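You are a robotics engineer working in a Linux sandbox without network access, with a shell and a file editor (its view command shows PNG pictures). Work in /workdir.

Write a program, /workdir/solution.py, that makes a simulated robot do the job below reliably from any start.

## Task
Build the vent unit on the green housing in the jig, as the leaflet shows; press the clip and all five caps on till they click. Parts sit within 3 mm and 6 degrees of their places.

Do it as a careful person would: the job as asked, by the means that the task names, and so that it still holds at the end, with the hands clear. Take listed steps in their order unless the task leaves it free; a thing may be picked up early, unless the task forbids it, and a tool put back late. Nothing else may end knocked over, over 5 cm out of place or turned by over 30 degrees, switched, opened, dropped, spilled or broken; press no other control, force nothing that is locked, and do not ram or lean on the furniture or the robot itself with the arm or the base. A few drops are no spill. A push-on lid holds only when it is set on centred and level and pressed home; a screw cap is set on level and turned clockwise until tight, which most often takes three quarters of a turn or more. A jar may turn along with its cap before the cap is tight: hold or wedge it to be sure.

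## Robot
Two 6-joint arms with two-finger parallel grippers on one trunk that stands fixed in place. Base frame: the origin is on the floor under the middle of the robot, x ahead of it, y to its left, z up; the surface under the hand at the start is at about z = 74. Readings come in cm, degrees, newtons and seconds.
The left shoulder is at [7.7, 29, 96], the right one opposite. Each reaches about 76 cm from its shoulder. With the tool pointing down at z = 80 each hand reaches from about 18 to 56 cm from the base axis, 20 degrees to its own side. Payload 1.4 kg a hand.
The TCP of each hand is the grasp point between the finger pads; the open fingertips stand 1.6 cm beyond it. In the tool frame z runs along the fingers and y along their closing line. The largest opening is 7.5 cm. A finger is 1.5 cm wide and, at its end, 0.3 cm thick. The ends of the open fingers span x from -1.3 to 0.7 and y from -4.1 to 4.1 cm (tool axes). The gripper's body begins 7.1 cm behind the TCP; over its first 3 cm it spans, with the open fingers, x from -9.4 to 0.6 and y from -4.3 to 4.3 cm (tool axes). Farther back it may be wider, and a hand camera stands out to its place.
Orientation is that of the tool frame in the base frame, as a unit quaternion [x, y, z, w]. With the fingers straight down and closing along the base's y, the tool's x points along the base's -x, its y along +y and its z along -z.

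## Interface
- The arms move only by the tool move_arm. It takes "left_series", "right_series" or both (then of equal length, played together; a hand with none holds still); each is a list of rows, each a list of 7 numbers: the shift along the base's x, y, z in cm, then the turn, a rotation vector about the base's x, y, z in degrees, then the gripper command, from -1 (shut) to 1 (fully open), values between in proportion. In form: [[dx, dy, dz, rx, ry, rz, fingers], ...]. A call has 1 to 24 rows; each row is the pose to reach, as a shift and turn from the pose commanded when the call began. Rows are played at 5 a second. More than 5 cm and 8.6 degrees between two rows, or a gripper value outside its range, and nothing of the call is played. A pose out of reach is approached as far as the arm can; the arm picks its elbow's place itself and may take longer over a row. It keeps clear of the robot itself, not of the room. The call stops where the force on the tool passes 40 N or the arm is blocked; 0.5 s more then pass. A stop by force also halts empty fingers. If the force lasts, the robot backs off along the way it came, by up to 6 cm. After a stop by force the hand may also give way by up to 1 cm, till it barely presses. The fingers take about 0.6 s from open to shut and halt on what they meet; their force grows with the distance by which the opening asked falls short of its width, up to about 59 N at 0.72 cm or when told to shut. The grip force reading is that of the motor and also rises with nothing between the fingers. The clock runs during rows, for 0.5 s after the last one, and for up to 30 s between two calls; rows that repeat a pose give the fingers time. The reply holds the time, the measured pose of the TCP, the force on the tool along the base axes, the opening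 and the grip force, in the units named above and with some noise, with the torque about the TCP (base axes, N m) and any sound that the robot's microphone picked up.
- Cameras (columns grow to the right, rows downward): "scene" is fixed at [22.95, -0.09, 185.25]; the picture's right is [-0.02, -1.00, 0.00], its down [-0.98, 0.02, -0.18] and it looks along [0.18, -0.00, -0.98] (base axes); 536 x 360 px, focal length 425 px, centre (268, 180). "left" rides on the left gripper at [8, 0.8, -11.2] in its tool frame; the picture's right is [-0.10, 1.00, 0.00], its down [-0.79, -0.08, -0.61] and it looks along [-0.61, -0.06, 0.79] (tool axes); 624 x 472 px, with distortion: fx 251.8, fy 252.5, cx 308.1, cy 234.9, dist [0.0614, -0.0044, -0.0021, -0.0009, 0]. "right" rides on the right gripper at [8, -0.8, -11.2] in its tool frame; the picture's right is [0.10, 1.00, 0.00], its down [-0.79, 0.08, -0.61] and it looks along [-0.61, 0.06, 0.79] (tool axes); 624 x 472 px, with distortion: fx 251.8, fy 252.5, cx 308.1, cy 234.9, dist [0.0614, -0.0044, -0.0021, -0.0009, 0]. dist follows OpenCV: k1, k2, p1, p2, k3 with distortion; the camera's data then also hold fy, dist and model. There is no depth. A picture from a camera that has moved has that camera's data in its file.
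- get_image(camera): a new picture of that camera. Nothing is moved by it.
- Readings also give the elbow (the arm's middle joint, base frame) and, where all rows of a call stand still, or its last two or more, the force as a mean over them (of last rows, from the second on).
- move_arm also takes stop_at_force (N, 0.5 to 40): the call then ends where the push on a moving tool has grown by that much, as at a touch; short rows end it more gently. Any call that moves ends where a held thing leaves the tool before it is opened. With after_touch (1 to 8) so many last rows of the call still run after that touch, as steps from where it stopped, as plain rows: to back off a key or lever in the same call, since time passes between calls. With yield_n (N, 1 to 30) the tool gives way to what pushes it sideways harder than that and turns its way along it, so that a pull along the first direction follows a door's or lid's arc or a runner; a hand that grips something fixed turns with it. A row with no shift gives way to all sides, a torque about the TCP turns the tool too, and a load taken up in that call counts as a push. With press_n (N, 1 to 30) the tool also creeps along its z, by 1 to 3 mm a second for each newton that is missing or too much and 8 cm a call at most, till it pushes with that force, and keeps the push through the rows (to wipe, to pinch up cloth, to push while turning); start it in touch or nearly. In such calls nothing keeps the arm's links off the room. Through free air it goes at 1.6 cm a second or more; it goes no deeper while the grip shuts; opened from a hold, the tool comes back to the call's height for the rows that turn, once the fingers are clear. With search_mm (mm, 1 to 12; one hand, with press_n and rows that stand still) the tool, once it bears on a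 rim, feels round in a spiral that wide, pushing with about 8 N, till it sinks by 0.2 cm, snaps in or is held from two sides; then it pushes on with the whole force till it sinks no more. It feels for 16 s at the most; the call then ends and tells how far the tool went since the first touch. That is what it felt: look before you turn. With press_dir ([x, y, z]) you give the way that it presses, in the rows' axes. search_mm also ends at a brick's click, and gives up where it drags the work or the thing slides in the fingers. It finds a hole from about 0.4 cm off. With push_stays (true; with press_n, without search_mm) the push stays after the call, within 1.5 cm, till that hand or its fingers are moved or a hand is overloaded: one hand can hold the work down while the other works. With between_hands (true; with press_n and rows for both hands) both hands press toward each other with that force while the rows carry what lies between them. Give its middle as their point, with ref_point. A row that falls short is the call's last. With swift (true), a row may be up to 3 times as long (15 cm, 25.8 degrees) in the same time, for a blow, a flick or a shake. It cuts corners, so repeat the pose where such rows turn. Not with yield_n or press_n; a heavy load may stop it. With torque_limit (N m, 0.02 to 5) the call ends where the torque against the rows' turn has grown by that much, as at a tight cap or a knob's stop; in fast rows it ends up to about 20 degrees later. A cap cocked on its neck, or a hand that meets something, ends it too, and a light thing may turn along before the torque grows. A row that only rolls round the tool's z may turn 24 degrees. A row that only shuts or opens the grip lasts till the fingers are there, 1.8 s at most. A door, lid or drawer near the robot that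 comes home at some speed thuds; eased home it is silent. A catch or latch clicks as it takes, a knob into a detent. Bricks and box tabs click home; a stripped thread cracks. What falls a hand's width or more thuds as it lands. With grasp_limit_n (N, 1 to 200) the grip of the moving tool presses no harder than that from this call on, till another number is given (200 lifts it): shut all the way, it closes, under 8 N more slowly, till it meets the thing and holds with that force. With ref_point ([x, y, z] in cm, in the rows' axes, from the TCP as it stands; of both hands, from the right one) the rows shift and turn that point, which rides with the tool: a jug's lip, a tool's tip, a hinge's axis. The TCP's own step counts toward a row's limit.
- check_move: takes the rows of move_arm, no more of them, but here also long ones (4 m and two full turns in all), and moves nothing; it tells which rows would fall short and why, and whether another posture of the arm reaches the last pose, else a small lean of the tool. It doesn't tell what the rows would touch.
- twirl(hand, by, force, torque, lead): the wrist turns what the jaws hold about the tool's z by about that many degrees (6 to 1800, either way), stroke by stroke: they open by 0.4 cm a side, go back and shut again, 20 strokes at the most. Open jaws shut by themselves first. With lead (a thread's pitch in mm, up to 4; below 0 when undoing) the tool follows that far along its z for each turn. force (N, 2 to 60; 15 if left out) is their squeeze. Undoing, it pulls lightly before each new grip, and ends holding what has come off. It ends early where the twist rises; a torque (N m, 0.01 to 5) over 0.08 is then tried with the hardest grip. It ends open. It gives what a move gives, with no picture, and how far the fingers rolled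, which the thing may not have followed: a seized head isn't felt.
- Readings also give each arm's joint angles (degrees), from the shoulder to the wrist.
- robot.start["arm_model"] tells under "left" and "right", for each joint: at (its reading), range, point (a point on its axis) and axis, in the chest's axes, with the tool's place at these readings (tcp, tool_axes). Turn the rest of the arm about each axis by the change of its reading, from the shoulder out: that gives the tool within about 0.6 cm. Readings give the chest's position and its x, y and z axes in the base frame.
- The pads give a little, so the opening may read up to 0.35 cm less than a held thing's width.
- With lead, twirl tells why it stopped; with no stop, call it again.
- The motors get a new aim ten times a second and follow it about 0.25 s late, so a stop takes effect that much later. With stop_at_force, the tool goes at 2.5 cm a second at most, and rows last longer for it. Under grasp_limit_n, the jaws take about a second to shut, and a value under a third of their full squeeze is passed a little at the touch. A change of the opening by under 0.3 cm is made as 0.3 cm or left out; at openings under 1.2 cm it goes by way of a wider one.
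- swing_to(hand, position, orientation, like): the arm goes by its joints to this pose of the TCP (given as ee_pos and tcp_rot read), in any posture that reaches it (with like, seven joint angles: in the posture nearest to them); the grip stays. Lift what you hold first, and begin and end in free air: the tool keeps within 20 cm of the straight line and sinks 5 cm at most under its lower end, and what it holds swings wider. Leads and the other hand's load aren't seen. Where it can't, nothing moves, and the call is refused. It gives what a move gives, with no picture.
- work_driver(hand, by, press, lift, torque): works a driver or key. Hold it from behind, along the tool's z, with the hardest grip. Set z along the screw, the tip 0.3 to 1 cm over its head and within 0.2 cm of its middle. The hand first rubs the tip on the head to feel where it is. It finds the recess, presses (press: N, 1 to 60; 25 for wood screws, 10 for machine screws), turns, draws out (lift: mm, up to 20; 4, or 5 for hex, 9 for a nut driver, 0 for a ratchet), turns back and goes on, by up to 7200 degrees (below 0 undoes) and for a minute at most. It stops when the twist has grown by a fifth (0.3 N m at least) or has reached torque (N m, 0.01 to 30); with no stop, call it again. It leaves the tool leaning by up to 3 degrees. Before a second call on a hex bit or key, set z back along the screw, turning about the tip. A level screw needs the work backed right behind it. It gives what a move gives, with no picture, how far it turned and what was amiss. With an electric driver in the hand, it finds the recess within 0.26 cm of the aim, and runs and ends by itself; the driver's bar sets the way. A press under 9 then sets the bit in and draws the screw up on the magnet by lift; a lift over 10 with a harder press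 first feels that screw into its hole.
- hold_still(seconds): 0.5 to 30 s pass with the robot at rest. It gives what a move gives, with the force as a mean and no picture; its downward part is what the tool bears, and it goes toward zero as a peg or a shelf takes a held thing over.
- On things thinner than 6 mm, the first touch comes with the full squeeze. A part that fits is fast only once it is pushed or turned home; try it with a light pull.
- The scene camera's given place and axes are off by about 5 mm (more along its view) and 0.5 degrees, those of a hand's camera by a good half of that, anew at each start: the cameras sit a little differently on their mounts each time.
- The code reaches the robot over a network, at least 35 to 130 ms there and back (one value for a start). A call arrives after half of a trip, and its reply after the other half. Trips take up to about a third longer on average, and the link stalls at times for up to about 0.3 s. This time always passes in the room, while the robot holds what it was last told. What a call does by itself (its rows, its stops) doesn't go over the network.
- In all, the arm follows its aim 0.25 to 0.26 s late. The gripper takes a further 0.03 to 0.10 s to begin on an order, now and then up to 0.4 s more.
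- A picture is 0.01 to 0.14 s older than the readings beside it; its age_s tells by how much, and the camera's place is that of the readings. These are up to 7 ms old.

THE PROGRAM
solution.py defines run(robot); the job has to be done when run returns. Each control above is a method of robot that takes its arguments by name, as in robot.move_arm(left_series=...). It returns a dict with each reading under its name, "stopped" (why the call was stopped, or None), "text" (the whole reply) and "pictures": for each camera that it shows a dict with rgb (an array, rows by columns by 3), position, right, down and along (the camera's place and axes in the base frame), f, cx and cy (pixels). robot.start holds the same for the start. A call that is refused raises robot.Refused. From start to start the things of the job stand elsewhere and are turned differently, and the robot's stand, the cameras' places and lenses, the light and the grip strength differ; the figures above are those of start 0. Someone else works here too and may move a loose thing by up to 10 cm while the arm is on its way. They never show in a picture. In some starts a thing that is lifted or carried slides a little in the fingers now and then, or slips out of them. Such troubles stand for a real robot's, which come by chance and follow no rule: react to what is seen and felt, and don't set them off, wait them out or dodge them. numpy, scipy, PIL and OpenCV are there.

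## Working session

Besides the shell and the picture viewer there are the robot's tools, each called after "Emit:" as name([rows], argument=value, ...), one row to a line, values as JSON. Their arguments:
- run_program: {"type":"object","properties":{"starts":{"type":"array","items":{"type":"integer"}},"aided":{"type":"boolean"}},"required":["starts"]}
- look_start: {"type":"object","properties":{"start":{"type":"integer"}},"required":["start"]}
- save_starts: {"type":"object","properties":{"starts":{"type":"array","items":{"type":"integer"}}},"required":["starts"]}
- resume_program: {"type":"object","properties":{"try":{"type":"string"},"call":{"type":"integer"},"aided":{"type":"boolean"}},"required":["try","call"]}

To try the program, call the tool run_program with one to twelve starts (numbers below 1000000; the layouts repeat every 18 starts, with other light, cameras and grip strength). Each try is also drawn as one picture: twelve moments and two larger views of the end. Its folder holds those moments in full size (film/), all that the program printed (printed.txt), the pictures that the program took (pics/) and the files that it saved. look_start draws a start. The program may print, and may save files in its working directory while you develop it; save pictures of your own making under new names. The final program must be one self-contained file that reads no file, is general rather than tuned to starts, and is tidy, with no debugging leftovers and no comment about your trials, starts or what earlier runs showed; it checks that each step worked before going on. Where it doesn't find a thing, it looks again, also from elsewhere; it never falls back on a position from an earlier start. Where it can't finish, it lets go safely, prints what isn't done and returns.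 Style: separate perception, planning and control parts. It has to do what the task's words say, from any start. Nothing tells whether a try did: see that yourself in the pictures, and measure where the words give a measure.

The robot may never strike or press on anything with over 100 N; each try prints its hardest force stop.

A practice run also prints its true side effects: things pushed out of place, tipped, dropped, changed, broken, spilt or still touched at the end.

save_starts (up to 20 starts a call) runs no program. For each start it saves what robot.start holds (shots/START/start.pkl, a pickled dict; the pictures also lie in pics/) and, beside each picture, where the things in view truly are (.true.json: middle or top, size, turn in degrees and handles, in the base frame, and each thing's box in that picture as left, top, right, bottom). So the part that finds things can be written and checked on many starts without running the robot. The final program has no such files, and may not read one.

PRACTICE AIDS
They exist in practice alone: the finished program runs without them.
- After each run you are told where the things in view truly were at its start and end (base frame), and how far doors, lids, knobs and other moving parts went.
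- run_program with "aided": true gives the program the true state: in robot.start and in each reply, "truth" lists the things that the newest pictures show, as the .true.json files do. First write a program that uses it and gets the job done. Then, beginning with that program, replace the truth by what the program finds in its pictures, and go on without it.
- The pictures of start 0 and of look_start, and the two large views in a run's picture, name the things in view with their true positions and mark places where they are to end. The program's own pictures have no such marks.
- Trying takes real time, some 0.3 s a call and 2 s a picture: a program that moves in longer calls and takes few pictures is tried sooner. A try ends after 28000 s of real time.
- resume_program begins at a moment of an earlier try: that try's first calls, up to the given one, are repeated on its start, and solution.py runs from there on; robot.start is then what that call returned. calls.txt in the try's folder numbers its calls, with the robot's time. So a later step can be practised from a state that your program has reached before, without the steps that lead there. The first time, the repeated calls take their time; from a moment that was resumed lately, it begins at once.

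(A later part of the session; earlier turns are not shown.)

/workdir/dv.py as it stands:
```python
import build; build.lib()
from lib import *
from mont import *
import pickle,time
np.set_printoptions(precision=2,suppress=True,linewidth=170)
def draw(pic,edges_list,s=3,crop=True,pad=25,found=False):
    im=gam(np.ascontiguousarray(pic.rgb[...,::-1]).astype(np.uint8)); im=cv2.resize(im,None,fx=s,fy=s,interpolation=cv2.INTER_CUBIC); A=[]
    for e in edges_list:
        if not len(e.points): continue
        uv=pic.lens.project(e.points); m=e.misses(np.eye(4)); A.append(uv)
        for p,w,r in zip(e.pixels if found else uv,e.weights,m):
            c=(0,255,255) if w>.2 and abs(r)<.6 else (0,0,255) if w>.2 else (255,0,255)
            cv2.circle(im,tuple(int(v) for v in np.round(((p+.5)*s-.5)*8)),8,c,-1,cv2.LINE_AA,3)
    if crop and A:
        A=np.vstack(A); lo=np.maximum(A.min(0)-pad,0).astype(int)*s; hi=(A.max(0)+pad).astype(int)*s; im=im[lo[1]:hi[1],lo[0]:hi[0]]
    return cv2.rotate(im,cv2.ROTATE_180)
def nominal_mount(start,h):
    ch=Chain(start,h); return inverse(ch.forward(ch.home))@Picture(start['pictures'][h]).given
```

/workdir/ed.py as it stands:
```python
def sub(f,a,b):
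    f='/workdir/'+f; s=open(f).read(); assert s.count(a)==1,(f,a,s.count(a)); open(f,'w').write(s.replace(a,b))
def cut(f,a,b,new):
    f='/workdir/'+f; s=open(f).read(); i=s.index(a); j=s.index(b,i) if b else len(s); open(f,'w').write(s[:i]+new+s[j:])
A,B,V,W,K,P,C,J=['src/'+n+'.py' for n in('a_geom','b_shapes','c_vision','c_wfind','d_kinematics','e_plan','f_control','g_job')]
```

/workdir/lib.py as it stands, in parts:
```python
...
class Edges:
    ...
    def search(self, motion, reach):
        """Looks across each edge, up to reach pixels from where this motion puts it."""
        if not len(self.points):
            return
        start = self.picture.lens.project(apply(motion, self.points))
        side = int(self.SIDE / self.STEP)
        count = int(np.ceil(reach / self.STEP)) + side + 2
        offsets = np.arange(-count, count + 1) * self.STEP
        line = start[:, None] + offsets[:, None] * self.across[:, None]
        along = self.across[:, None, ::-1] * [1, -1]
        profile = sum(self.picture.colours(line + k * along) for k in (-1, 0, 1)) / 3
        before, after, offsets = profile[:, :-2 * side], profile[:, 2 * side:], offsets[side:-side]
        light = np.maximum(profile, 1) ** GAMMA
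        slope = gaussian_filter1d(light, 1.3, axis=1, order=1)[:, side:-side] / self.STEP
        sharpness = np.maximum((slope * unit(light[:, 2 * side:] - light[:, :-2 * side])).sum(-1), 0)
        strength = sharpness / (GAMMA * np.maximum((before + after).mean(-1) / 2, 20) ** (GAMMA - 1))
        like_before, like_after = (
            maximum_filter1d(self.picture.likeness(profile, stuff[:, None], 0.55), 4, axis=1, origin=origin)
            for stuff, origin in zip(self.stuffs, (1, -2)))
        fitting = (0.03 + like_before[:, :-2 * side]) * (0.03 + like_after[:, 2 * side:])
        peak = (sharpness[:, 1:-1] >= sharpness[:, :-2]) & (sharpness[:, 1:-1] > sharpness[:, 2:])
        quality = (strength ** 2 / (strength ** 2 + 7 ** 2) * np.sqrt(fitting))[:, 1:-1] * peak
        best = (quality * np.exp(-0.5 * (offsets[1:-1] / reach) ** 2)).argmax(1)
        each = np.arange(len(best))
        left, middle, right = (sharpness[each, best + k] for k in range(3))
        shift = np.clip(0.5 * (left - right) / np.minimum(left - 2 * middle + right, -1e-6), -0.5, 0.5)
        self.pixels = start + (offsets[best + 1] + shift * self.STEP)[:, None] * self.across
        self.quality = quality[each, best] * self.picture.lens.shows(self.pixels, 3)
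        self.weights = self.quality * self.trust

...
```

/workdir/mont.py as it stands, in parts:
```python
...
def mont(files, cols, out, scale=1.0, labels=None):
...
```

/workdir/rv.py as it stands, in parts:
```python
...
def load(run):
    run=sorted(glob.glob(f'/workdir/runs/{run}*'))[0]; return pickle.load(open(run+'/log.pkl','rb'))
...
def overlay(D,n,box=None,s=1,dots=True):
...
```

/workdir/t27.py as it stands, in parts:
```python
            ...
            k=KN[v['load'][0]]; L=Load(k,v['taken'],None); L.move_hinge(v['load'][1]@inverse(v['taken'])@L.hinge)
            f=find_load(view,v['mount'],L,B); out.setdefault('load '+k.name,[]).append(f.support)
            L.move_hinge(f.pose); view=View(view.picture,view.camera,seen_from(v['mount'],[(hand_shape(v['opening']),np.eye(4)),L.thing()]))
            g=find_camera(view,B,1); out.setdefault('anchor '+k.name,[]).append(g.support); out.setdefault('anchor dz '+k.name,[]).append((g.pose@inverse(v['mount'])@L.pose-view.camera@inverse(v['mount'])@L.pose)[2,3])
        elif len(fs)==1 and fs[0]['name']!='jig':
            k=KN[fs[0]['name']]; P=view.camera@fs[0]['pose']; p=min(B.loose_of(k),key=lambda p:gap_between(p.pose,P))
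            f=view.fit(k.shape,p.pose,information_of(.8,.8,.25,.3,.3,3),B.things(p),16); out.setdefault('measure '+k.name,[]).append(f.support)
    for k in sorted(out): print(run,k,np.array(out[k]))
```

```bash
cd /workdir; cat runs/021_start18/notes.txt | cut -c1-170 | head -60; cat runs/021_start22/notes.txt | cut -c1-170
```

```text
[c39 p17 t67] missing []
[c39 p17 t67] === seat 0
[c39 p17 t67] brass bush cost 4.8 [-16.66   3.56] -> [0.   0.   1.18] tilt 0
[c42 p18 t102]   measure 0.98 [-0.01  0.92 -0.27]
[c49 p18 t110]   table True 0.22
[c51 p19 t112]   measure 0.84 [ 0.15 -0.05 -0.  ]
[c54 p19 t116]   take right lean 27 err [-0.07  0.05  0.05] [-0.07  0.05  0.05] open 1.09
[c56 p20 t120]   load 0.86 95 [ 0.03 -0.   -0.01 -0.3   0.23  0.01] moved [ 0.02  0.   -0.01] anchor True [-0.02  0.04 -0.03]
[c62 p21 t126]   load 0.89 94 [ 0.03  0.01 -0.   -0.02 -0.39 -0.01] moved [0.   0.03 0.  ] anchor True [-0.02  0.04 -0.02]
[c66 p21 t129]   gate True [-0.03 -0.01  4.36  0.6  -0.17 -0.1 ]
[c76 p21 t138]   down [ 0.04  0.03  1.15  0.78 -0.27 -0.08] 0.44
[c77 p22 t138]   load 0.84 61 [ 0.26  0.01 -0.07  0.03  4.57 -0.02] moved [ 0.06  0.06 -0.05] anchor True [0.02 0.01 0.1 ]
[c77 p22 t138]   seated: in-hand error [0.12 0.1  0.02] camera at [-9.29 -8.79  8.93]
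[c81 p23 t143]   fitted 0.91 [ 0.02  0.01  0.05 -0.71  0.59 -0.  ]
[c81 p23 t143] === seat 1
[c81 p23 t143] fan wheel cost 6.1 [ 13.55 -20.8 ] -> [0.   0.   1.43] tilt 0
[c83 p24 t147]   measure 0.88 [ 0.03  0.19 -0.1 ]
[c85 p25 t149]   measure 0.93 [-0.03  0.04  0.09]
[c90 p25 t154]   take right lean 32 err [0.11 0.05 0.03] [ 0.01  0.01 -0.29] open 2.25
[c92 p26 t158]   load 0.94 202 [-0.01  0.02 -0.1  -0.25  0.59 -0.  ] moved [-0.03 -0.   -0.1 ] anchor True [-0.12 -0.08 -0.11]
[c98 p27 t163]   load 0.90 200 [-0.01  0.02 -0.1  -0.2   0.53 -0.  ] moved [ 0.  0. -0.] anchor True [ 0.08 -0.06  0.06]
[c101 p27 t165]   gate True [-0.01 -0.01  3.96 -0.02 -0.06 -0.04]
[c110 p27 t174]   down [ 0.13  0.02  1.35  0.29 -0.41 -0.1 ] 0.34
[c111 p28 t174]   load 0.80 108 [ 0.01  0.02 -0.09  0.13  1.45 -0.01] moved [-0.01  0.01  0.01] anchor True [0.02 0.03 0.1 ]
[c111 p28 t174]   seated: in-hand error [0.14 0.06 0.03] camera at [-11.11  -7.32   7.19]
[c115 p29 t178]   fitted 0.92 [ 0.07 -0.01  0.02 -1.67  2.4  -0.01]
[c115 p29 t178] === seat 2
[c115 p29 t178] spindle clip cost 12.0 [13.96 -0.79] -> [-15.   9.   0.] tilt 0
[c117 p30 t183]   measure 0.99 [-0.04  0.24  0.17]
[c125 p30 t192]   table True 0.27
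[c127 p31 t194]   measure 0.00 [0. 0. 0.]
[c127 p31 t194]   TROUBLE the spindle clip isn't where it was
[c130 p32 t199] spindle clip cost 12.0 [13.83 -0.52] -> [-15.   9.   0.] tilt 0
[c132 p33 t204]   measure 0.93 [ 0.1  -0.11  0.11]
[c141 p33 t213]   table True 0.16
[c143 p34 t215]   measure 0.00 [0. 0. 0.]
[c143 p34 t215]   TROUBLE the spindle clip isn't where it was
[c146 p35 t220] spindle clip cost 12.0 [13.91 -0.62] -> [-15.   9.   0.] tilt 0
[c148 p36 t224]   measure 0.95 [-0.08  0.06  0.1 ]
[c156 p36 t234]   table True 0.30
[c158 p37 t237]   measure 0.00 [0. 0. 0.]
[c158 p37 t237]   TROUBLE the spindle clip isn't where it was
[c161 p38 t242] spindle clip cost 12.1 [13.87 -0.5 ] -> [-15.   9.   0.] tilt 0
[c163 p39 t246]   measure 0.86 [ 0.03 -0.08  0.14]
[c171 p39 t255]   table True 0.24
[c173 p40 t257]   measure 0.00 [ 0.05 -0.06  0.  ]
[c173 p40 t257]   TROUBLE the spindle clip isn't where it was
[c176 p41 t262] spindle clip cost 12.3 [13.92 -0.4 ] -> [-15.   9.   0.] tilt 0
[c178 p42 t266]   measure 0.93 [-0.04 -0.17  0.1 ]
[c186 p42 t275]   table True 0.27
[c188 p43 t277]   measure 0.00 [0. 0. 0.]
[c188 p43 t277]   TROUBLE the spindle clip isn't where it was
[c192 p44 t284] spindle clip cost 12.1 [13.92 -0.54] -> [-15.   9.   0.] tilt 0
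[c194 p45 t288]   measure 0.96 [-0.02 -0.03  0.13]
[c203 p45 t298]   table True 0.25
[c205 p46 t300]   measure 0.00 [0. 0. 0.]
[c205 p46 t300]   TROUBLE the spindle clip isn't where it was
[c208 p47 t305] spindle clip cost 12.0 [13.88 -0.55] -> [-15.   9.   0.] tilt 0
[c210 p48 t309]   measure 0.99 [-0.01  0.15  0.18]
[c219 p48 t319]   table True 0.20
[c36 p16 t70] missing []
[c36 p16 t70] === seat 0
[c36 p16 t70] brass bush cost 5.1 [-20.55 -10.32] -> [0.   0.   1.18] tilt 0
[c39 p17 t105]   measure 0.88 [ 0.72  0.18 -0.07]
[c47 p17 t115]   table True 0.24
[c49 p18 t117]   measure 0.42 [-0.08  0.1  -0.  ]
[c49 p18 t117]   TROUBLE the brass bush isn't where it was
[c52 p19 t124] brass bush cost 5.0 [-20.68 -10.5 ] -> [0.   0.   1.18] tilt 0
[c54 p20 t128]   measure 0.90 [ 0.84  0.32 -0.09]
[c62 p20 t138]   table True 0.24
[c64 p21 t141]   measure 0.43 [-0.08  0.14 -0.  ]
[c64 p21 t141]   TROUBLE the brass bush isn't where it was
[c67 p22 t147] brass bush cost 5.0 [-20.67 -10.52] -> [0.   0.   1.18] tilt 0
[c69 p23 t151]   measure 0.86 [ 0.84  0.34 -0.03]
[c77 p23 t161]   table True 0.27
[c79 p24 t164]   measure 0.55 [-0.15  0.06 -0.  ]
[c80 p24 t166]   take right lean 27 err [ 0.12 -0.06  0.04] [ 0.12 -0.05  0.03] open 1.08
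[c83 p25 t173]   load 0.90 91 [ 0.01  0.02 -0.01  0.2   1.55 -0.06] moved [-0.05  0.   -0.  ] anchor True [0.03 0.25 0.08]
[c91 p26 t182]   load 0.92 93 [ 0.01  0.02 -0.01  0.18  1.2  -0.06] moved [0.01 0.01 0.  ] anchor True [0.1  0.03 0.04]
[c93 p26 t185]   gate True [ 0.01  0.04  4.57  0.04 -0.01  0.04]
[c104 p26 t196]   down [ 0.08  0.17  1.39  0.45 -0.33 -0.27] 0.43
[c105 p27 t196]   load 0.60 79 [ 0.03  0.    0.    0.17  0.66 -0.01] moved [ 0.05 -0.    0.01] anchor True [ 0.01 -0.09  0.15]
[c105 p27 t196]   seated: in-hand error [0.14 0.08 0.36] camera at [-10.08  -6.96   8.75]
[c109 p28 t202]   fitted 0.86 [ 0.01  0.    0.   -0.29  0.43 -0.  ]
[c109 p28 t202] === seat 1
[c109 p28 t202] fan wheel cost 5.1 [  6.41 -26.07] -> [0.   0.   1.43] tilt 0
[c111 p29 t206]   measure 0.72 [-0.02  0.   -0.23]
[c113 p30 t208]   measure 0.66 [ 0.02  0.15 -0.11]
[c118 p30 t214]   take right lean 27 err [0.07 0.05 0.04] [ 0.01 -0.04 -0.12] open 2.26
[c120 p31 t218]   load 0.85 183 [-0.03  0.01 -0.09 -0.4   0.73  0.01] moved [-0.04 -0.02 -0.09] anchor True [0.05 0.02 0.07]
[c125 p32 t224]   load 0.84 187 [-0.02  0.01 -0.08 -0.32  0.1  -0.01] moved [0.02 0.01 0.01] anchor True [-0.07  0.1  -0.  ]
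[c130 p32 t228]   gate True [ 0.03 -0.02  3.96  0.11 -0.55  0.27]
[c140 p32 t238]   down [ 0.26  0.14  1.3   0.43 -0.96  0.31] 0.30
[c141 p33 t238]   load 0.72 135 [-0.04 -0.   -0.06  0.02  1.84  0.  ] moved [-0.05 -0.03  0.03] anchor True [-0.04 -0.1   0.14]
[c141 p33 t238]   seated: in-hand error [0.17 0.01 0.03] camera at [-9.91 -7.15  8.14]
[c145 p34 t244]   fitted 0.73 [ 0.07 -0.02  0.01 -2.21  1.13  0.  ]
[c145 p34 t244] === seat 2
[c145 p34 t244] spindle clip cost 6.1 [-15.27  -4.2 ] -> [0.  0.  3.7] tilt 0
[c147 p35 t252]   measure 0.76 [0.44 0.38 0.14]
[c156 p35 t263]   table True -0.03
[c158 p36 t265]   measure 0.92 [-0.29 -0.15 -0.  ]
[c161 p36 t269]   take right lean 32 err [ 0.07  0.03 -0.07] [-0.01 -0.09 -0.16] open 1.70
[c163 p37 t274]   load 0.49 34 [ 0.    0.01  0.01  0.04 -0.18  0.01] moved [0.   0.01 0.01] anchor True [-0.03  0.12 -0.02]
[c169 p38 t280]   load 0.34 29 [ 0.    0.01  0.01  0.04 -0.18  0.01] moved [0. 0. 0.] anchor True [-0.06  0.02  0.03]
[c173 p38 t284]   gate True [ 0.   -0.01  4.47  0.02 -0.02 -0.03]
[c177 p38 t288]   down [ 0.08  0.02  4.12  0.06 -0.05 -0.08] 0.32
[c178 p38 t289]     push 7 False [-0.37  0.14 -0.49] [2.6 1.9 6. ]
[c179 p38 t290]     push 12 False [-0.48  0.14 -0.77] [-0.1 -0.3 12.4]
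[c180 p38 t292]   press False [-0.15  0.17  4.08  0.05  0.23  0.16] 1.70
[c181 p38 t298]   stir [-0.15  0.04  3.79 -0.03  0.27  0.26]
[c182 p38 t299]   down [-0.13  0.07  3.73 -0.02  0.25  0.27] 0.32
[c183 p38 t300]     push 7 False [-0.1   0.04 -0.19] [-1.9 -1.5  7.1]
[c184 p38 t302]     push 12 False [-0.2   0.09 -0.37] [ 2.8  1.8 10.6]
[c185 p38 t303]     reply move_arm heard: snap
[c185 p38 t303]     push 16 True [-0.44  0.15 -0.69] [ 0.7  1.2 15.2]
[c186 p38 t305]   press True [-0.12  0.14  3.79  0.1   0.05  0.32] 1.70
[c187 p39 t305]   load 0.25 22 [ 0.    0.01  0.01  0.04 -0.18  0.01] moved [0. 0. 0.] anchor True [ 0.13 -0.15 -0.04]
[c187 p39 t305]   seated: in-hand error [ 0.01 -0.01  0.06] camera at [-11.63  -5.41   6.72]
[c190 p39 t310] === seat 3
[c190 p39 t310] filter cost 17.8 [ 8.99 28.42] -> [6.38 0.   3.1 ] tilt 18
[c193 p40 t319]   measure 0.86 [-0.15  0.11 -0.06]
[c195 p41 t321]   measure 0.60 [0.27 0.12 0.03]
[c199 p41 t325]   take left lean 37 err [-0.09 -0.06  0.01] [ 0.05 -0.06  0.  ] open 0.41
[c201 p42 t330]   load 0.63 40 [ 0.   -0.01 -0.1  -0.37 -0.34  0.23] moved [ 0.01 -0.02 -0.08] anchor True [-0.1   0.03 -0.1 ]
[c207 p43 t337]   load 0.00 28 [ 0.   -0.01 -0.1  -0.37 -0.34  0.23] moved [0. 0. 0.] anchor True [0.03 0.02 0.07]
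[c211 p43 t341]   gate True [-0.2  -0.    3.82 -0.13 -0.07 -0.03]
[c214 p43 t344]   down [ 0.01 -0.16  3.62 -0.38 -0.71 -0.07] 0.37
[c215 p43 t349]   stir [-0.02  0.1   3.58  0.32  0.18  0.19]
[c216 p43 t350]   down [-0.01  0.12  3.5   0.32  0.1   0.14] 0.37
[c217 p43 t355]   stir [ 0.02  0.17  3.5   0.33 -0.06  0.19]
[c218 p43 t356]   down [0.   0.16 3.45 0.33 0.01 0.17] 0.37
[c219 p44 t356]   load 0.48 23 [-0.   -0.01 -0.13 -0.15 -0.33 -0.02] moved [ 0.01  0.01 -0.03] anchor True [ 0.   -0.13  0.17]
[c219 p44 t356]   touch error 0.02
[c228 p45 t366]   load 0.02 27 [0. 0. 0. 0. 0. 0.] moved [0. 0. 0.] anchor True [ 0.04  0.13 -0.24]
[c231 p45 t370]   gate True [-0.3   0.07  3.89  0.25  0.19  0.1 ]
[c235 p45 t373]   down [ 0.03 -0.05  3.55  0.02 -0.41  0.15] 0.40
[c236 p45 t379]   stir [-0.06  0.19  3.44  0.36  0.18  0.27]
[c237 p45 t380]   down [-0.04  0.22  3.41  0.4   0.18  0.29] 0.40
[c238 p46 t380]   load 0.00 21 [0. 0. 0. 0. 0. 0.] moved [0. 0. 0.] anchor True [-0.   -0.16  0.16]
[c238 p46 t380]   seated: in-hand error [-0.04  0.05  0.47] camera at [-1.72 16.77  8.27]
[c242 p47 t386]   fitted 0.00 [-0.   -0.03 -0.25  1.61  0.5  -0.16]
[c244 p48 t391]   fitted 0.00 [-0.01 -0.01  0.    0.1  -0.24 -0.08]
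[c246 p49 t395]   fitted 0.20 [ 0.03 -0.02  0.6   0.53  2.04 -0.19]
[c246 p49 t395]   TROUBLE the filter doesn't sit on its place
[c287 p67 t475] filter cost 17.5 [ 8.99 32.92] -> [6.38 0.   3.1 ] tilt 18
[c290 p68 t483]   measure 0.99 [ 0.08  0.02 -0.02]
[c292 p69 t485]   measure 0.68 [ 0.03 -0.07  0.04]
[c297 p69 t491]   take left lean 37 err [ 0.04  0.03 -0.  ] [ 0.07 -0.01 -0.09] open 0.40
[c299 p70 t495]   load 0.65 36 [-0.   -0.   -0.02  0.08 -0.   -0.07] moved [ 0.    0.   -0.02] anchor True [0.1  0.15 0.1 ]
[c302 p71 t498]   load 0.76 34 [-0.   -0.   -0.03  0.02  0.22 -0.07] moved [ 0.01  0.01 -0.02] anchor True [ 0.02  0.04 -0.03]
[c303 p71 t500]   gate False [ 0.41 -0.09  7.23 -0.72 -3.97 -0.18]
[c304 p71 t501]   down [ 0.54 -0.13  7.2  -0.89 -4.55 -0.27] 0.50
[c305 p71 t506]   stir [-1.25  1.05  5.14  2.16  3.26  0.75]
[c312 p71 t512]   down [-1.17  0.76  4.01  1.72  3.16  0.54] 0.57
[c313 p71 t518]   stir [-0.86  0.28  3.96  0.13  2.03  0.3 ]
[c314 p71 t518]   down [-0.84  0.29  3.95  0.11  2.    0.29] 0.57
[c315 p72 t518]   load 0.46 29 [-0.01 -0.01 -0.25  0.02  0.44 -0.21] moved [ 0.05  0.02 -0.23] anchor True [-0.13 -0.14  0.07]
[c315 p72 t518]   touch error -0.18
[c321 p73 t526]   load 0.00 22 [0. 0. 0. 0. 0. 0.] moved [0. 0. 0.] anchor True [-0.07 -0.12 -0.08]
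[c324 p73 t529]   gate True [-0.26 -0.03  3.83  0.09 -0.09  0.02]
[c326 p73 t531]   down [ 0.09 -0.11  3.81 -0.23 -0.76  0.06] 0.35
[c327 p73 t536]   stir [-0.14  0.03  3.7   0.13  0.1   0.11]
[c328 p73 t537]   down [-0.12  0.03  3.7   0.14  0.02  0.13] 0.35
[c329 p73 t542]   stir [-0.05  0.01  3.75 -0.01 -0.06  0.18]
[c330 p73 t543]   down [ 0.    0.12  3.65  0.07 -0.    0.25] 0.35
[c331 p74 t543]   load 0.64 34 [-0.1   0.01 -0.12  1.98  0.9  -0.26] moved [ 0.15  0.14 -0.13] anchor True [ 0.06 -0.06  0.11]
[c331 p74 t543]   touch error -0.02
[c337 p75 t550]   load 0.00 32 [0. 0. 0. 0. 0. 0.] moved [0. 0. 0.] anchor True [-0.03  0.1  -0.14]
[c340 p75 t554]   gate True [-0.19 -0.03  3.86  0.4  -0.09  0.25]
[c343 p75 t556]   down [ 0.13 -0.03  3.68  0.14 -0.52  0.31] 0.30
[c344 p75 t562]   stir [ 0.38  0.4   3.19  1.02 -0.71  0.32]
[c345 p75 t562]   down [ 0.42  0.36  3.19  0.93 -0.83  0.31] 0.30
[c346 p76 t562]   load 0.25 29 [0. 0. 0. 0. 0. 0.] moved [0. 0. 0.] anchor True [ 0.11 -0.04 -0.09]
[c346 p76 t562]   seated: in-hand error [0.54 0.19 0.  ] camera at [-1.13 17.38  7.77]
[c350 p77 t568]   fitted 0.49 [-0.01 -0.03 -0.42  2.09 -0.05 -0.06]
[c353 p78 t574]   fitted 0.55 [ 0.03  0.1  -0.23  5.46 -0.11 -0.04]
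[c355 p79 t578]   fitted 0.60 [-0.   -0.01 -0.41  0.58 -0.37  0.14]
[c355 p79 t578]   TROUBLE the filter doesn't sit on its place
[c396 p97 t658] filter cost 17.4 [ 8.99 23.92] -> [6.38 0.   3.1 ] tilt 18
[c399 p98 t667]   measure 0.86 [-0.08  0.01  0.01]
[c401 p99 t670]   measure 0.26 [0.23 0.17 0.08]
[c401 p99 t670]   TROUBLE the filter isn't where it was
[c404 p100 t674] filter cost 17.4 [ 8.99 23.92] -> [6.38 0.   3.1 ] tilt 18
[c406 p101 t678]   measure 0.91 [-0.14 -0.05  0.08]
[c408 p102 t680]   measure 0.16 [ 0.01 -0.03 -0.  ]
[c408 p102 t680]   TROUBLE the filter isn't where it was
[c411 p103 t685] filter cost 17.4 [ 8.99 23.92] -> [6.38 0.   3.1 ] tilt 18
[c413 p104 t688]   measure 0.90 [-0.06 -0.    0.03]
[c415 p105 t690]   measure 0.25 [-0.03  0.11  0.  ]
[c415 p105 t690]   TROUBLE the filter isn't where it was
[c418 p106 t696] filter cost 17.4 [ 8.99 23.92] -> [6.38 0.   3.1 ] tilt 18
[c420 p107 t699]   measure 0.86 [-0.11 -0.04  0.02]
[c422 p108 t701]   measure 0.22 [ 0.01 -0.    0.01]
[c422 p108 t701]   TROUBLE the filter isn't where it was
[c425 p109 t706] filter cost 17.4 [ 8.99 23.92] -> [6.38 0.   3.1 ] tilt 18
[c427 p110 t709]   measure 0.92 [-0.06  0.09 -0.02]
[c429 p111 t712]   measure 0.28 [ 0.22 -0.15  0.09]
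[c429 p111 t712]   TROUBLE the filter isn't where it was
[c432 p112 t717] filter cost 17.4 [ 8.99 23.92] -> [6.38 0.   3.1 ] tilt 18
[c434 p113 t720]   measure 0.86 [-0.12 -0.05  0.03]
[c436 p114 t722]   measure 0.27 [ 0.01 -0.01  0.01]
[c436 p114 t722]   TROUBLE the filter isn't where it was
[c439 p115 t727] Traceback (most recent call last):
  File "solution.py", line 1861, in run
    for seat in SEATS[first:LAST+1]: job.fill(seat)
                                     ~~~~~~~~^^^^^^
  File "solution.py", line 1834, in fill
    note('=== seat', k); return _fill(self, seat)
                                ~~~~~^^^^^^^^^^^^
  File "solution.py", line 1775, in fill
    raise Stuck("the %s can't be fitted" % seat.kind.name)
<run_path>.Stuck: the filter can't be fitted

[c439 p115 t727] cpu 66
```

```bash
cd /workdir && python3 - <<'EOF'
from rv import *
ims=[];names=[]
for run,n in (('021_start18',30),('021_start18',31),('021_start22',18),('021_start22',38),('021_start22',42),('021_start22',43),('021_start22',46),('021_start22',49),('021_start22',99)):
    D=load(run); ims.append(overlay(D,n,(140,130,490,400),2)); names.append('%s p%d'%(run,n))
mont(ims,3,'/workdir/v/m.png',.8,names)
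EOF
```

```text
(no output)
```

View /workdir/v/m.png

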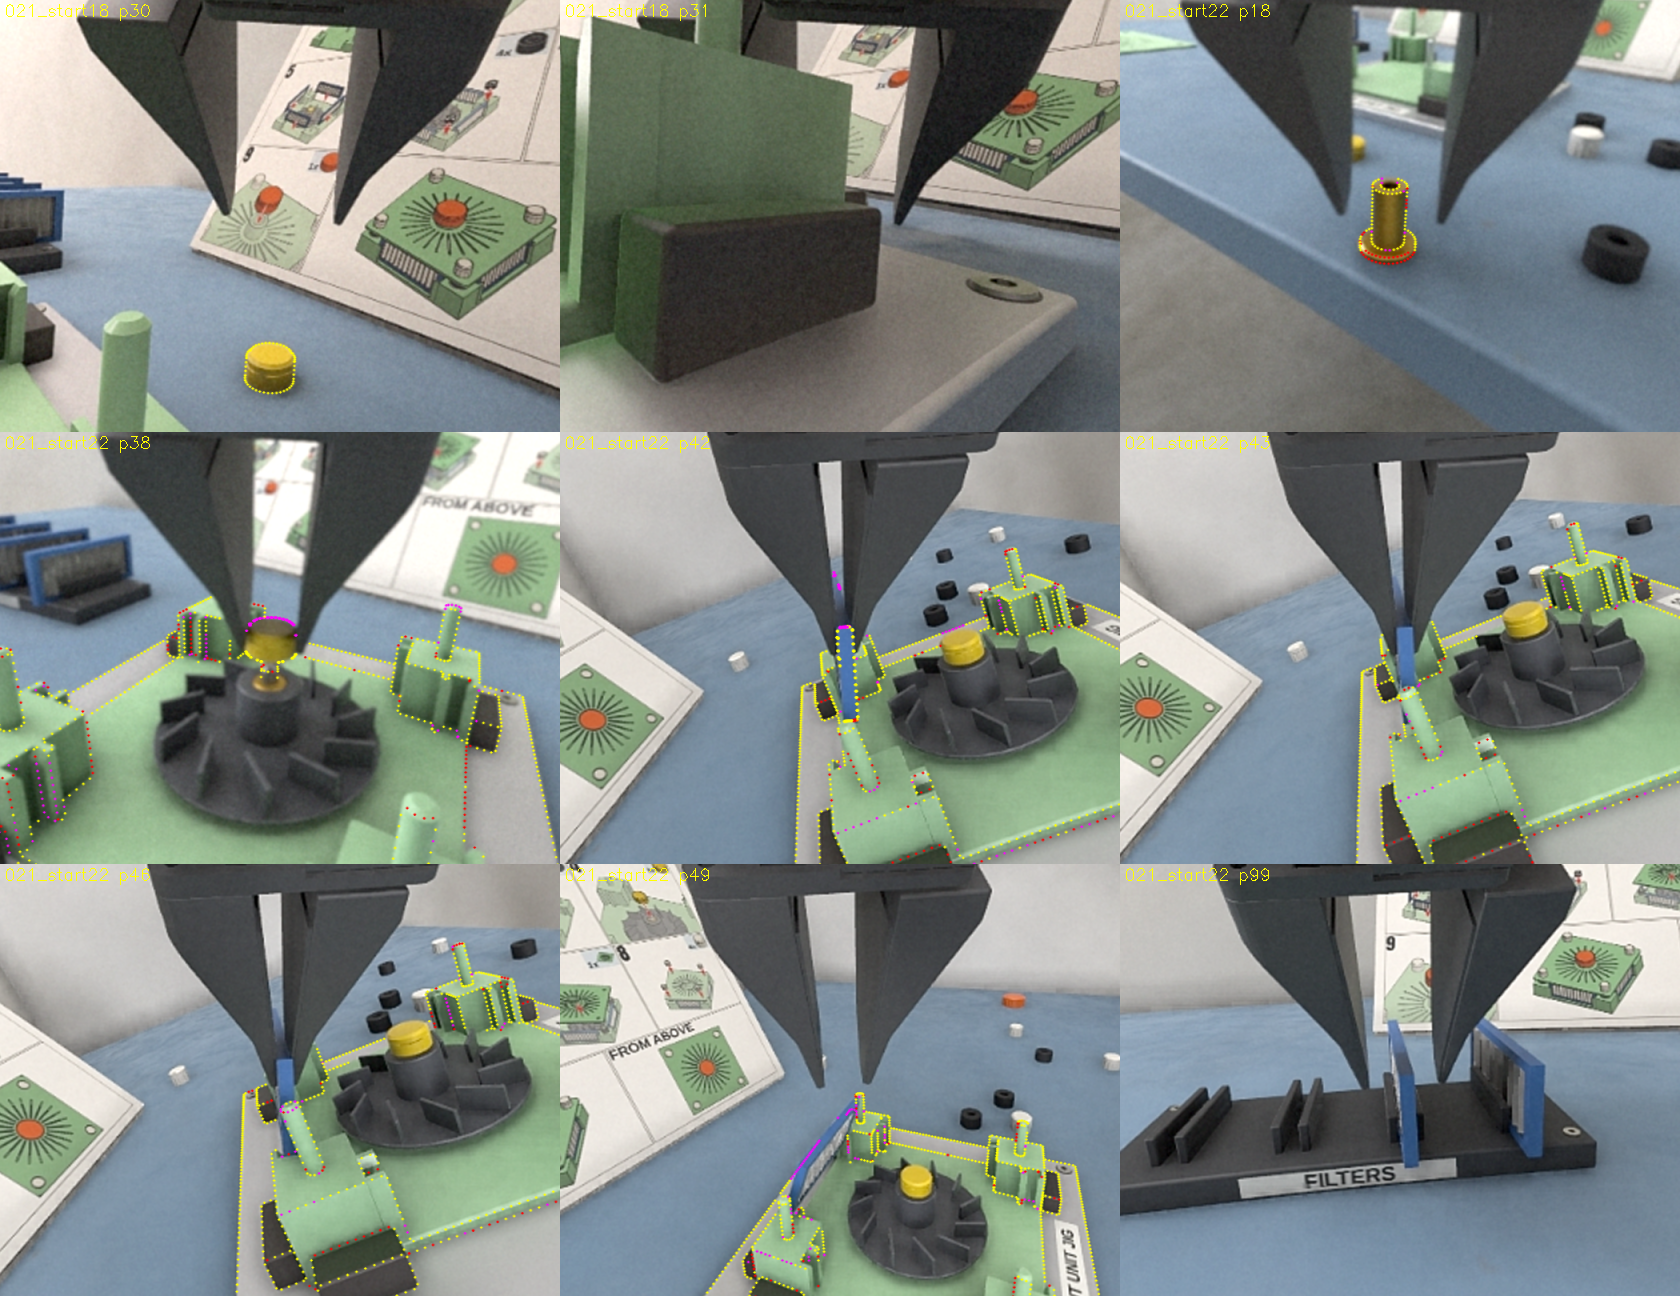

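```bash
cd /workdir && cat t20.py; python3 t20.py 021_start22 199 241 "pleated filter" | cut -c1-220; python3 t14.py 0 3 5 11 16 7 8 10 12 13 15 17 4 1 2 6 9 14
```

```text
from rv import *
D=load(sys.argv[1]); a,b=int(sys.argv[2]),int(sys.argv[3]); name=sys.argv[4] if len(sys.argv)>4 else None
H=np.array(HOUS[int(glob.glob(f'runs/{sys.argv[1]}*')[0].split('start')[1])%18]+(74,))
ch={s:Chain(D['start'],s) for s in('left','right')}
for m in D['moves']:
    if a<=m['call']<=b:
        r=m['rows']; c=ch[m['side']]; lead=(c.forward(r[-1])-c.forward(m['joints']))[:3,3]
        T=[t for t in m['reply'].get('truth') or [] if name and name in t['name']]; T=sorted(T,key=lambda t:np.linalg.norm(np.array(t['centre'])-H-m['tool'][:3,3]))[:1]
        print(m['call'],m['side'][0],len(r),'tool',m['tool'][:3,3],'lead',lead,'F',m['reply'][m['side']+'_contact_force'],'w',m['reply'][m['side']+'_gripper_width'],*[(np.array(t['centre'])-H,t.get('tilt')) for t in T],m['options'] or '',m['reply']['stopped'] or '')
199 l 3 tool [ 5.44 28.58  4.78] lead [ 0.01 -0.01 -0.17] F [0.4, 0.7, -0.1] w 0.41 (array([ 9. , 28.3,  3. ]), 1) {'grasp_limit_n': 50} 
200 l 21 tool [4.53 3.85 9.  ] lead [-0.04 -0.18 -0.08] F [2.1, 0.1, -0.1] w 0.4 (array([5. , 0.4, 7. ]), 17)  
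202 l 5 tool [4.32 3.94 8.45] lead [ 0.14 -0.28  0.57] F [0.0, 0.1, -0.3] w 0.4 (array([4.9, 0.5, 6.6]), 17)  
203 l 2 tool [4.79 3.69 8.96] lead [-0.03 -0.17 -0.4 ] F [-1.8, 1.1, 1.1] w 0.4 (array([5.4, 0.3, 7.2]), 18)  
204 l 2 tool [4.75 3.68 8.43] lead [ 0.04 -0.16 -0.32] F [-1.8, 1.4, -0.1] w 0.4 (array([5.4, 0.2, 6.7]), 18)  
205 l 2 tool [4.88 3.64 7.98] lead [-0.03 -0.13 -0.32] F [-2.1, 1.1, 1.3] w 0.4 (array([5.5, 0.2, 6.2]), 18)  
206 l 1 tool [4.85 3.69 7.63] lead [-0.01 -0.16 -0.19] F [-0.9, -0.1, -0.5] w 0.4 (array([5.5, 0.2, 5.8]), 18)  
208 l 1 tool [4.94 3.57 7.56] lead [-0.   -0.04 -0.2 ] F [-5.5, 2.8, 0.1] w 0.4 (array([5.6, 0.2, 5.7]), 18)  
209 l 1 tool [5.01 3.66 7.55] lead [-0.04 -0.08 -0.34] F [-1.7, 0.2, 0.9] w 0.4 (array([5.6, 0.2, 5.7]), 18)  
210 l 1 tool [5.03 3.6  7.42] lead [-0.06 -0.01 -0.36] F [4.4, -1.9, -1.5] w 0.4 (array([5.6, 0.2, 5.5]), 18)  
211 l 1 tool [5.04 3.67 7.34] lead [-0.09 -0.05 -0.28] F [-0.9, 0.0, 0.5] w 0.4 (array([5.6, 0.2, 5.5]), 18)  
212 l 1 tool [5.04 3.69 7.21] lead [-0.09 -0.07 -0.45] F [-2.1, 2.3, 0.3] w 0.4 (array([5.6, 0.2, 5.4]), 18)  
213 l 1 tool [5.18 3.64 7.13] lead [-0.23 -0.01 -0.68] F [2.2, -0.8, 2.4] w 0.4 (array([5.8, 0.1, 5.3]), 19)  
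214 l 1 tool [5.21 3.53 7.11] lead [-0.26  0.1  -0.96] F [-0.4, 0.7, 1.5] w 0.4 (array([5.8, 0.1, 5.3]), 19)  
215 l 24 tool [5.22 3.74 7.13] lead [-1.12  0.62 -1.91] F [3.2, -0.9, 3.8] w 0.4 (array([5.8, 0.2, 5.3]), 18)  
216 l 1 tool [5.23 3.76 7.05] lead [-1.13  0.61 -2.13] F [1.7, 0.0, 3.7] w 0.4 (array([5.8, 0.2, 5.3]), 18)  
217 l 24 tool [5.25 3.82 7.05] lead [-1.12  0.54 -1.94] F [-2.0, 1.2, 2.9] w 0.4 (array([5.8, 0.2, 5.3]), 18)  
218 l 1 tool [5.23 3.8  7.  ] lead [-1.11  0.55 -2.19] F [-5.7, 1.6, 2.9] w 0.4 (array([5.8, 0.2, 5.3]), 18)  
220 l 8 tool [4.44 3.79 8.53] lead [ 0.02 -0.17  0.5 ] F [2.4, -1.2, -0.2] w 0.4 (array([5. , 0.5, 6.4]), 17)  
221 l 2 tool [4.53 3.71 8.53] lead [ 0.15 -0.18  0.05] F [-7.0, 1.8, 0.5] w 0.4 (array([5.2, 0.4, 6.5]), 18)  
222 l 2 tool [4.73 3.7  8.28] lead [ 0.12 -0.22 -0.15] F [-1.6, 0.8, 0.4] w 0.4 (array([5.3, 0.3, 6.2]), 18)  
223 l 2 tool [4.99 3.46 8.05] lead [-0.09 -0.02 -0.37] F [6.1, -1.5, -0.1] w 0.4 (array([5.7, 0.2, 5.9]), 18)  
224 l 1 tool [4.92 3.58 7.55] lead [-0.09 -0.06 -0.14] F [4.5, -1.4, 0.1] w 0.4 (array([5.5, 0.3, 5.5]), 18)  
225 l 1 tool [4.91 3.58 7.5 ] lead [-0.11 -0.05 -0.05] F [1.0, 0.1, 0.4] w 0.4 (array([5.5, 0.3, 5.5]), 18)  
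226 l 1 tool [4.88 3.63 7.52] lead [-0.12 -0.07  0.02] F [0.2, -0.9, 0.4] w 0.4 (array([5.5, 0.3, 5.5]), 18)  
227 l 1 tool [4.84 3.62 7.51] lead [-0.1  -0.07  0.11] F [-1.4, -0.7, -0.4] w 0.4 (array([5.4, 0.3, 5.4]), 18)  
229 l 1 tool [4.9  3.73 7.28] lead [-0.04 -0.12  0.11] F [-0.9, -0.3, 0.0] w 0.4 (array([5.4, 0.3, 5.4]), 18)  
230 l 1 tool [4.93 3.67 7.44] lead [-0.02 -0.13 -0.04] F [-1.9, 1.1, 0.5] w 0.4 (array([5.5, 0.2, 5.6]), 18)  
231 l 1 tool [4.94 3.67 7.45] lead [ 0.01 -0.16 -0.06] F [0.2, 1.6, -1.2] w 0.4 (array([5.5, 0.2, 5.6]), 18)  
232 l 1 tool [4.97 3.61 7.45] lead [-0.02 -0.1  -0.36] F [1.5, -0.2, 0.6] w 0.4 (array([5.6, 0.2, 5.6]), 18)  
233 l 1 tool [4.97 3.67 7.19] lead [-0.01 -0.16 -0.4 ] F [-1.8, 1.4, 0.9] w 0.4 (array([5.6, 0.2, 5.4]), 18)  
234 l 1 tool [5.14 3.58 7.14] lead [-0.19 -0.07 -0.66] F [1.5, -0.3, 0.2] w 0.4 (array([5.7, 0.1, 5.3]), 18)  
235 l 1 tool [5.22 3.56 7.08] lead [-0.27 -0.05 -0.9 ] F [0.8, 0.6, 0.9] w 0.4 (array([5.8, 0.1, 5.3]), 18)  
236 l 24 tool [5.17 3.78 7.01] lead [-1.06  0.53 -1.84] F [-2.8, 0.4, 2.1] w 0.4 (array([5.7, 0.2, 5.3]), 18)  
237 l 1 tool [5.18 3.81 6.98] lead [-1.08  0.51 -2.11] F [-3.4, -0.2, 2.5] w 0.4 (array([5.7, 0.2, 5.3]), 18)  
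240 l 3 tool [5.24 3.57 7.3 ] lead [-0.06  0.09 -0.17] F [-0.3, 0.1, 0.2] w 1.4 (array([5.8, 0.1, 5. ]), 19)  
241 l 9 tool [ 5.18  3.59 10.93] lead [ 0.06 -0.02  0.37] F [0.6, -0.1, 0.0] w 1.4 (array([5.8, 0.1, 5. ]), 19)  
0 busL14/3 wheR32/6 cliL42/8> cliL14/4 filL27/9t10 filL21/5 filL21/4 filL21/5 damR32/7+0.5 damR7/2> damL27/5 damR14/5 damR0/1> damL0/4 covL21/3 capR32/6 capL21/4 capR14/3 capR27/5 19s
3 busR27/5 wheR32/5 cliR27/6 filL27/9t10 filL21/5 filL21/4 filL21/5 damR32/7+0.5 damL21/5 damR21/5+1.0 damR42/8> damL0/3 covL21/3 capR32/6 capL27/5 capR14/3 capR27/4> capL7/2 17s
5 busR27/5 wheL14/3 cliR27/6 filL27/9t10 filL21/5 filL21/4 filL21/5 damR32/7+0.5 damL27/6 damR14/5 damR21/4> damL0/3 covL21/3 capR32/6 capL21/4 capR14/3 capR0/1> capL7/2 18s
11 busL21/3 wheR42/8> wheL14/3 cliL21/4 filL27/9t10 filL21/5 filL21/4 filL21/5 damR32/7+0.5 damL32/7+0.5 damR21/5+1.0 damR14/3> damL0/3 covL21/3 capR32/6 capL21/4 capR14/3 capR37/6> capL7/2 18s
16 busL21/4 wheR32/6 cliR54/31> cliL14/4 filL27/9t10 filL21/5 filL21/4 filL21/5 damR32/7+0.5 damR7/2> damL21/5 damR14/5 damR14/3> damL0/3 covL21/3 capR32/6 capL21/4 capR14/3 capR27/5 19s
7 busL14/3 wheR37/6 cliR14/2> cliL14/3 filL27/8t5 filL21/4 filL21/4 filL21/5 damL27/7+1.0 damL21/5+0.5 damR21/5+1.0 damR32/5> damL0/3 covL14/2 capL27/5 capL27/5 capR21/4 capR0/1> capL7/2 17s
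8 busL14/3 wheR37/6 cliL21/5 filL21/8t10 filL21/4 filL21/4 filL21/5 damL27/7+1.0 damL21/5+0.5 damR21/5+1.0 damR7/2> damL0/3 covL14/3 capL27/5 capL21/4 capR21/4 capR27/4> capL7/2 15s
10 busL14/3 wheR37/7 cliL21/4 filL21/8t10 filL21/4 filL21/4 filL21/5 damL27/7+1.0 damL21/5+0.5 damR21/5+1.0 damR14/3> damL0/3 covL14/2 capL37/7 capR14/2> capL21/4 capR21/4 capR27/4> capL7/2 16s
12 busR21/4 wheR21/4 cliL37/7 filL32/10t10 filL32/6 filL21/4 filL21/5 damR27/6 damL27/6 damR7/4 damR21/5 covL21/4 capR27/5 capL27/5 capR7/2 capR21/4 12s
13 busR21/4 wheR32/5 cliL27/6 filL32/10t10 filL32/6 filL21/4 filL21/5 damR27/6 damL32/7+0.5 damR7/4 damR21/5 covL21/4 capR27/5 capL27/5 capR7/2 capL14/3 13s
15 busL0/2 wheL7/2 cliR27/4> cliL7/3 filL14/4 filL14/3 filL14/3 filL14/4 damL14/5 damR7/2> damL7/4+0.5 damR37/7> damL0/3 damL32/6> damL0/3 covL7/2 capL14/3 capL27/5 capR21/4 capR7/2> capL0/2 19s
17 busR14/2> busL7/2 wheR14/2> wheL14/3 cliR0/1> cliL7/3 filL21/8t5 filL21/4 filL21/4 filL27/6 damL27/6+1.0 damL21/5+0.5 damR27/4> damL7/3+0.5 damR7/2> damL0/3 covL14/2 capL27/4 capR7/1> capL21/3 capR27/5 capR42/8> capL0/2 23s
4 busL32/5 wheR32/6 cliR32/6 filL37/17t18 filL42/9 filL32/6 filL32/7 damR37/8+0.5 damL37/8+0.5 damR14/5 damR27/6 covL32/5 capR37/7 capL42/8 capR21/3 capR50/10> capL14/3 20s
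1 busL0/2 wheR27/5 cliL14/4 filL7/3 filL7/2 filL7/2 filL7/3 damL0/4 damR0/2> damL0/3 damR14/5 damR0/2> damL0/3 covL0/2 capL7/2 capL14/3 capL14/3 capL7/3 11s
2 busL0/2 wheL21/3 cliL21/4 filL7/3 filL7/2 filL7/2 filL7/3 damL7/4 damL14/4 damR14/5 damR7/2> damL0/3 covL0/2 capL7/2 capR7/2> capL7/2 capR14/3 capR14/3> capL0/2 14s
6 busL27/4 wheL7/2 cliR0/1> cliL7/3 filL7/3 filL7/2 filL7/2 filL7/3 damL0/4 damL7/4+0.5 damR14/5 damL21/5 covL0/2 capL7/2 capL21/4 capR14/3 capL27/5 10s
9 busR27/5 wheR27/5 cliR7/2> cliL0/3 filL7/3 filL7/2 filL7/2 filL7/3 damL0/4 damL21/5+0.5 damR14/5 damR42/8> damL0/3 covL0/2 capL7/3 capL14/4 capR14/3 capL27/5 12s
14 busR27/5 wheL21/3 cliR0/2> cliL0/3 filL7/3 filL7/2 filL7/2 filL7/3 damL7/4 damL0/3 damR14/5 damR7/1> damL0/3 covL0/2 capL7/2 capL0/3 capR14/3 capL14/3 12s
```

```bash
cd /workdir && sed -i "s/append(f.support)/append('%.2f\/%.2f'%(f.support,f.score))/g; s/    for k in sorted(out): print(run,k,np.array(out\[k\]))/    for k in sorted(out):\n        if not k.startswith('anchor'): print(run[-2:],k,*out[k])/" t27.py && python3 t27.py 021_start18 021_start22 019 > v/before.txt; python3 - <<'EOF'
from ed import *
sub(V,'stuff[:, None], 0.55)','stuff[:, None], 0.3)')
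EOF
python3 t27.py 021_start18 021_start22 019 > v/after.txt; paste -d'\n' v/before.txt v/after.txt
```

```text
Traceback (most recent call last):
  File "/workdir/t27.py", line 14, in <module>
    k=KN[fs[0]['name']]; P=view.camera@fs[0]['pose']; p=min(B.loose_of(k),key=lambda p:gap_between(p.pose,P))
                                                        ~~~^^^^^^^^^^^^^^^^^^^^^^^^^^^^^^^^^^^^^^^^^^^^^^^^^^
ValueError: min() iterable argument is empty
Traceback (most recent call last):
  File "/workdir/t27.py", line 14, in <module>
    k=KN[fs[0]['name']]; P=view.camera@fs[0]['pose']; p=min(B.loose_of(k),key=lambda p:gap_between(p.pose,P))
                                                        ~~~^^^^^^^^^^^^^^^^^^^^^^^^^^^^^^^^^^^^^^^^^^^^^^^^^^
ValueError: min() iterable argument is empty
```

```bash
cd /workdir && sed -i "s/elif len(fs)==1 and fs\[0\]\['name'\]!='jig':/elif len(fs)==1 and fs[0]['name'] in KN and B.loose_of(KN[fs[0]['name']]):/" t27.py && python3 t27.py 021_start18 021_start22 019 > v/after.txt; sed -i 's/stuff\[:, None\], 0.3)/stuff[:, None], 0.55)/' src/c_vision.py;  python3 t27.py 021_start18 021_start22 019 > v/before.txt; paste -d'\n' v/before.txt v/after.txt | cut -c1-260
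```

```text
18 load brass bush 0.86/0.81 0.89/0.82 0.84/0.87
18 load brass bush 0.86/0.81 0.89/0.82 0.84/0.87
18 load fan wheel 0.94/0.97 0.90/0.97 0.80/0.81
18 load fan wheel 0.94/0.97 0.90/0.97 0.80/0.81
18 measure brass bush 0.98/0.99 0.85/0.89
18 measure brass bush 0.98/0.99 0.85/0.89
18 measure fan wheel 0.88/0.93 0.93/0.86
18 measure fan wheel 0.88/0.93 0.93/0.86
18 measure spindle clip 0.99/1.00 0.00/0.00 0.93/0.96 0.00/0.00 0.95/0.98 0.00/0.00 0.86/0.91 0.00/0.00 0.93/0.96 0.00/0.00 0.96/0.98 0.00/0.00 0.99/1.00 0.00/0.00 0.95/0.96 0.00/0.00
18 measure spindle clip 0.99/1.00 0.00/0.00 0.93/0.96 0.00/0.00 0.95/0.98 0.00/0.00 0.86/0.91 0.00/0.00 0.93/0.96 0.00/0.00 0.96/0.98 0.00/0.00 0.99/1.00 0.00/0.00 0.95/0.96 0.00/0.00
22 load brass bush 0.90/0.76 0.92/0.80 0.60/0.75
22 load brass bush 0.90/0.76 0.92/0.80 0.60/0.75
22 load fan wheel 0.85/0.90 0.84/0.87 0.72/0.73
22 load fan wheel 0.85/0.90 0.84/0.87 0.72/0.73
22 load filter 0.63/0.78 0.00/0.57 0.48/0.78 0.02/0.56 0.00/0.62 0.65/0.56 0.76/0.68 0.46/0.41 0.00/0.45 0.63/0.52 0.00/0.38 0.29/0.79
22 load filter 0.63/0.78 0.00/0.57 0.48/0.78 0.02/0.56 0.00/0.62 0.65/0.56 0.76/0.68 0.46/0.41 0.00/0.45 0.63/0.52 0.00/0.38 0.29/0.79
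22 load spindle clip 0.49/0.53 0.34/0.38 0.25/0.45
22 load spindle clip 0.49/0.53 0.34/0.38 0.25/0.45
22 measure brass bush 0.88/0.85 0.84/0.85 0.90/0.84 0.81/0.85 0.86/0.88 0.58/0.81
22 measure brass bush 0.88/0.85 0.84/0.85 0.90/0.84 0.81/0.85 0.86/0.88 0.58/0.81
22 measure fan wheel 0.72/0.85 0.66/0.67
22 measure fan wheel 0.72/0.85 0.66/0.67
22 measure filter 0.86/0.90 0.61/0.57 0.99/0.99 0.68/0.63 0.86/0.90 0.26/0.33 0.91/0.92 0.17/0.30 0.90/0.90 0.25/0.30 0.86/0.92 0.22/0.35 0.92/0.93 0.16/0.30 0.86/0.91 0.26/0.28
22 measure filter 0.86/0.90 0.61/0.57 0.99/0.99 0.68/0.63 0.86/0.90 0.29/0.34 0.91/0.92 0.17/0.30 0.90/0.90 0.25/0.30 0.86/0.92 0.22/0.35 0.92/0.93 0.16/0.30 0.86/0.91 0.27/0.29
22 measure spindle clip 0.76/0.85 0.92/0.96
22 measure spindle clip 0.76/0.85 0.92/0.96
19 load corner cap 0.84/0.90 0.92/0.97 0.90/0.94 0.78/0.90 0.80/0.91 0.79/0.91 0.89/0.94 0.92/0.97 0.93/0.97 0.89/0.90 0.87/0.92 0.28/0.25 0.77/0.91 0.76/0.90
19 load corner cap 0.84/0.90 0.92/0.97 0.90/0.94 0.78/0.90 0.80/0.91 0.79/0.91 0.89/0.94 0.93/0.97 0.93/0.97 0.89/0.90 0.87/0.92 0.86/0.33 0.86/0.95 0.76/0.90
19 load cover 0.97/0.94 0.97/0.93 0.93/0.93
19 load cover 0.97/0.94 0.97/0.93 0.93/0.93
19 load dust cap 0.86/0.93 0.83/0.92 0.76/0.88
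19 load dust cap 0.86/0.93 0.83/0.92 0.76/0.88
19 load filter 0.85/0.89 0.85/0.89 0.81/0.93 0.99/0.95 0.97/0.93 0.77/0.74
19 load filter 0.85/0.89 0.85/0.89 0.81/0.93 0.99/0.95 0.97/0.93 0.77/0.74
19 load rubber damper 0.98/0.60 0.91/0.63 0.59/0.61 0.89/0.77 0.98/0.89 0.91/0.83 0.98/0.84 0.91/0.80 0.77/0.91 0.90/0.96 0.68/0.83 0.58/0.62 0.68/0.74 0.59/0.66 0.93/0.80 0.77/0.67
19 load rubber damper 0.98/0.60 0.91/0.63 0.59/0.61 0.89/0.77 0.98/0.89 0.91/0.83 0.98/0.84 0.91/0.80 0.77/0.91 0.90/0.96 0.68/0.83 0.58/0.62 0.68/0.74 0.59/0.66 0.93/0.80 0.77/0.67
19 measure corner cap 0.99/0.97 0.99/1.00 0.91/0.95 0.87/0.89 0.92/0.95 0.91/0.95 0.95/0.98 0.81/0.85 0.92/0.95 0.86/0.89
19 measure corner cap 0.99/0.97 0.99/1.00 0.91/0.95 0.87/0.89 0.92/0.95 0.91/0.95 0.95/0.98 0.81/0.85 0.92/0.95 0.86/0.89
19 measure cover 1.00/0.99 1.00/0.99
19 measure cover 1.00/0.99 1.00/0.99
19 measure dust cap 0.97/0.95 0.73/0.85
19 measure dust cap 0.97/0.95 0.73/0.85
19 measure filter 0.90/0.92 0.98/0.96 0.97/0.98 0.86/0.89
19 measure filter 0.90/0.92 0.98/0.96 0.97/0.98 0.86/0.89
19 measure rubber damper 0.99/0.92 0.99/0.92 0.99/0.91 0.99/0.88 0.99/0.94 0.99/0.79 0.99/0.94 0.99/0.81
19 measure rubber damper 0.99/0.92 0.99/0.92 0.99/0.91 0.99/0.88 0.99/0.94 0.99/0.79 0.99/0.94 0.99/0.81
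```

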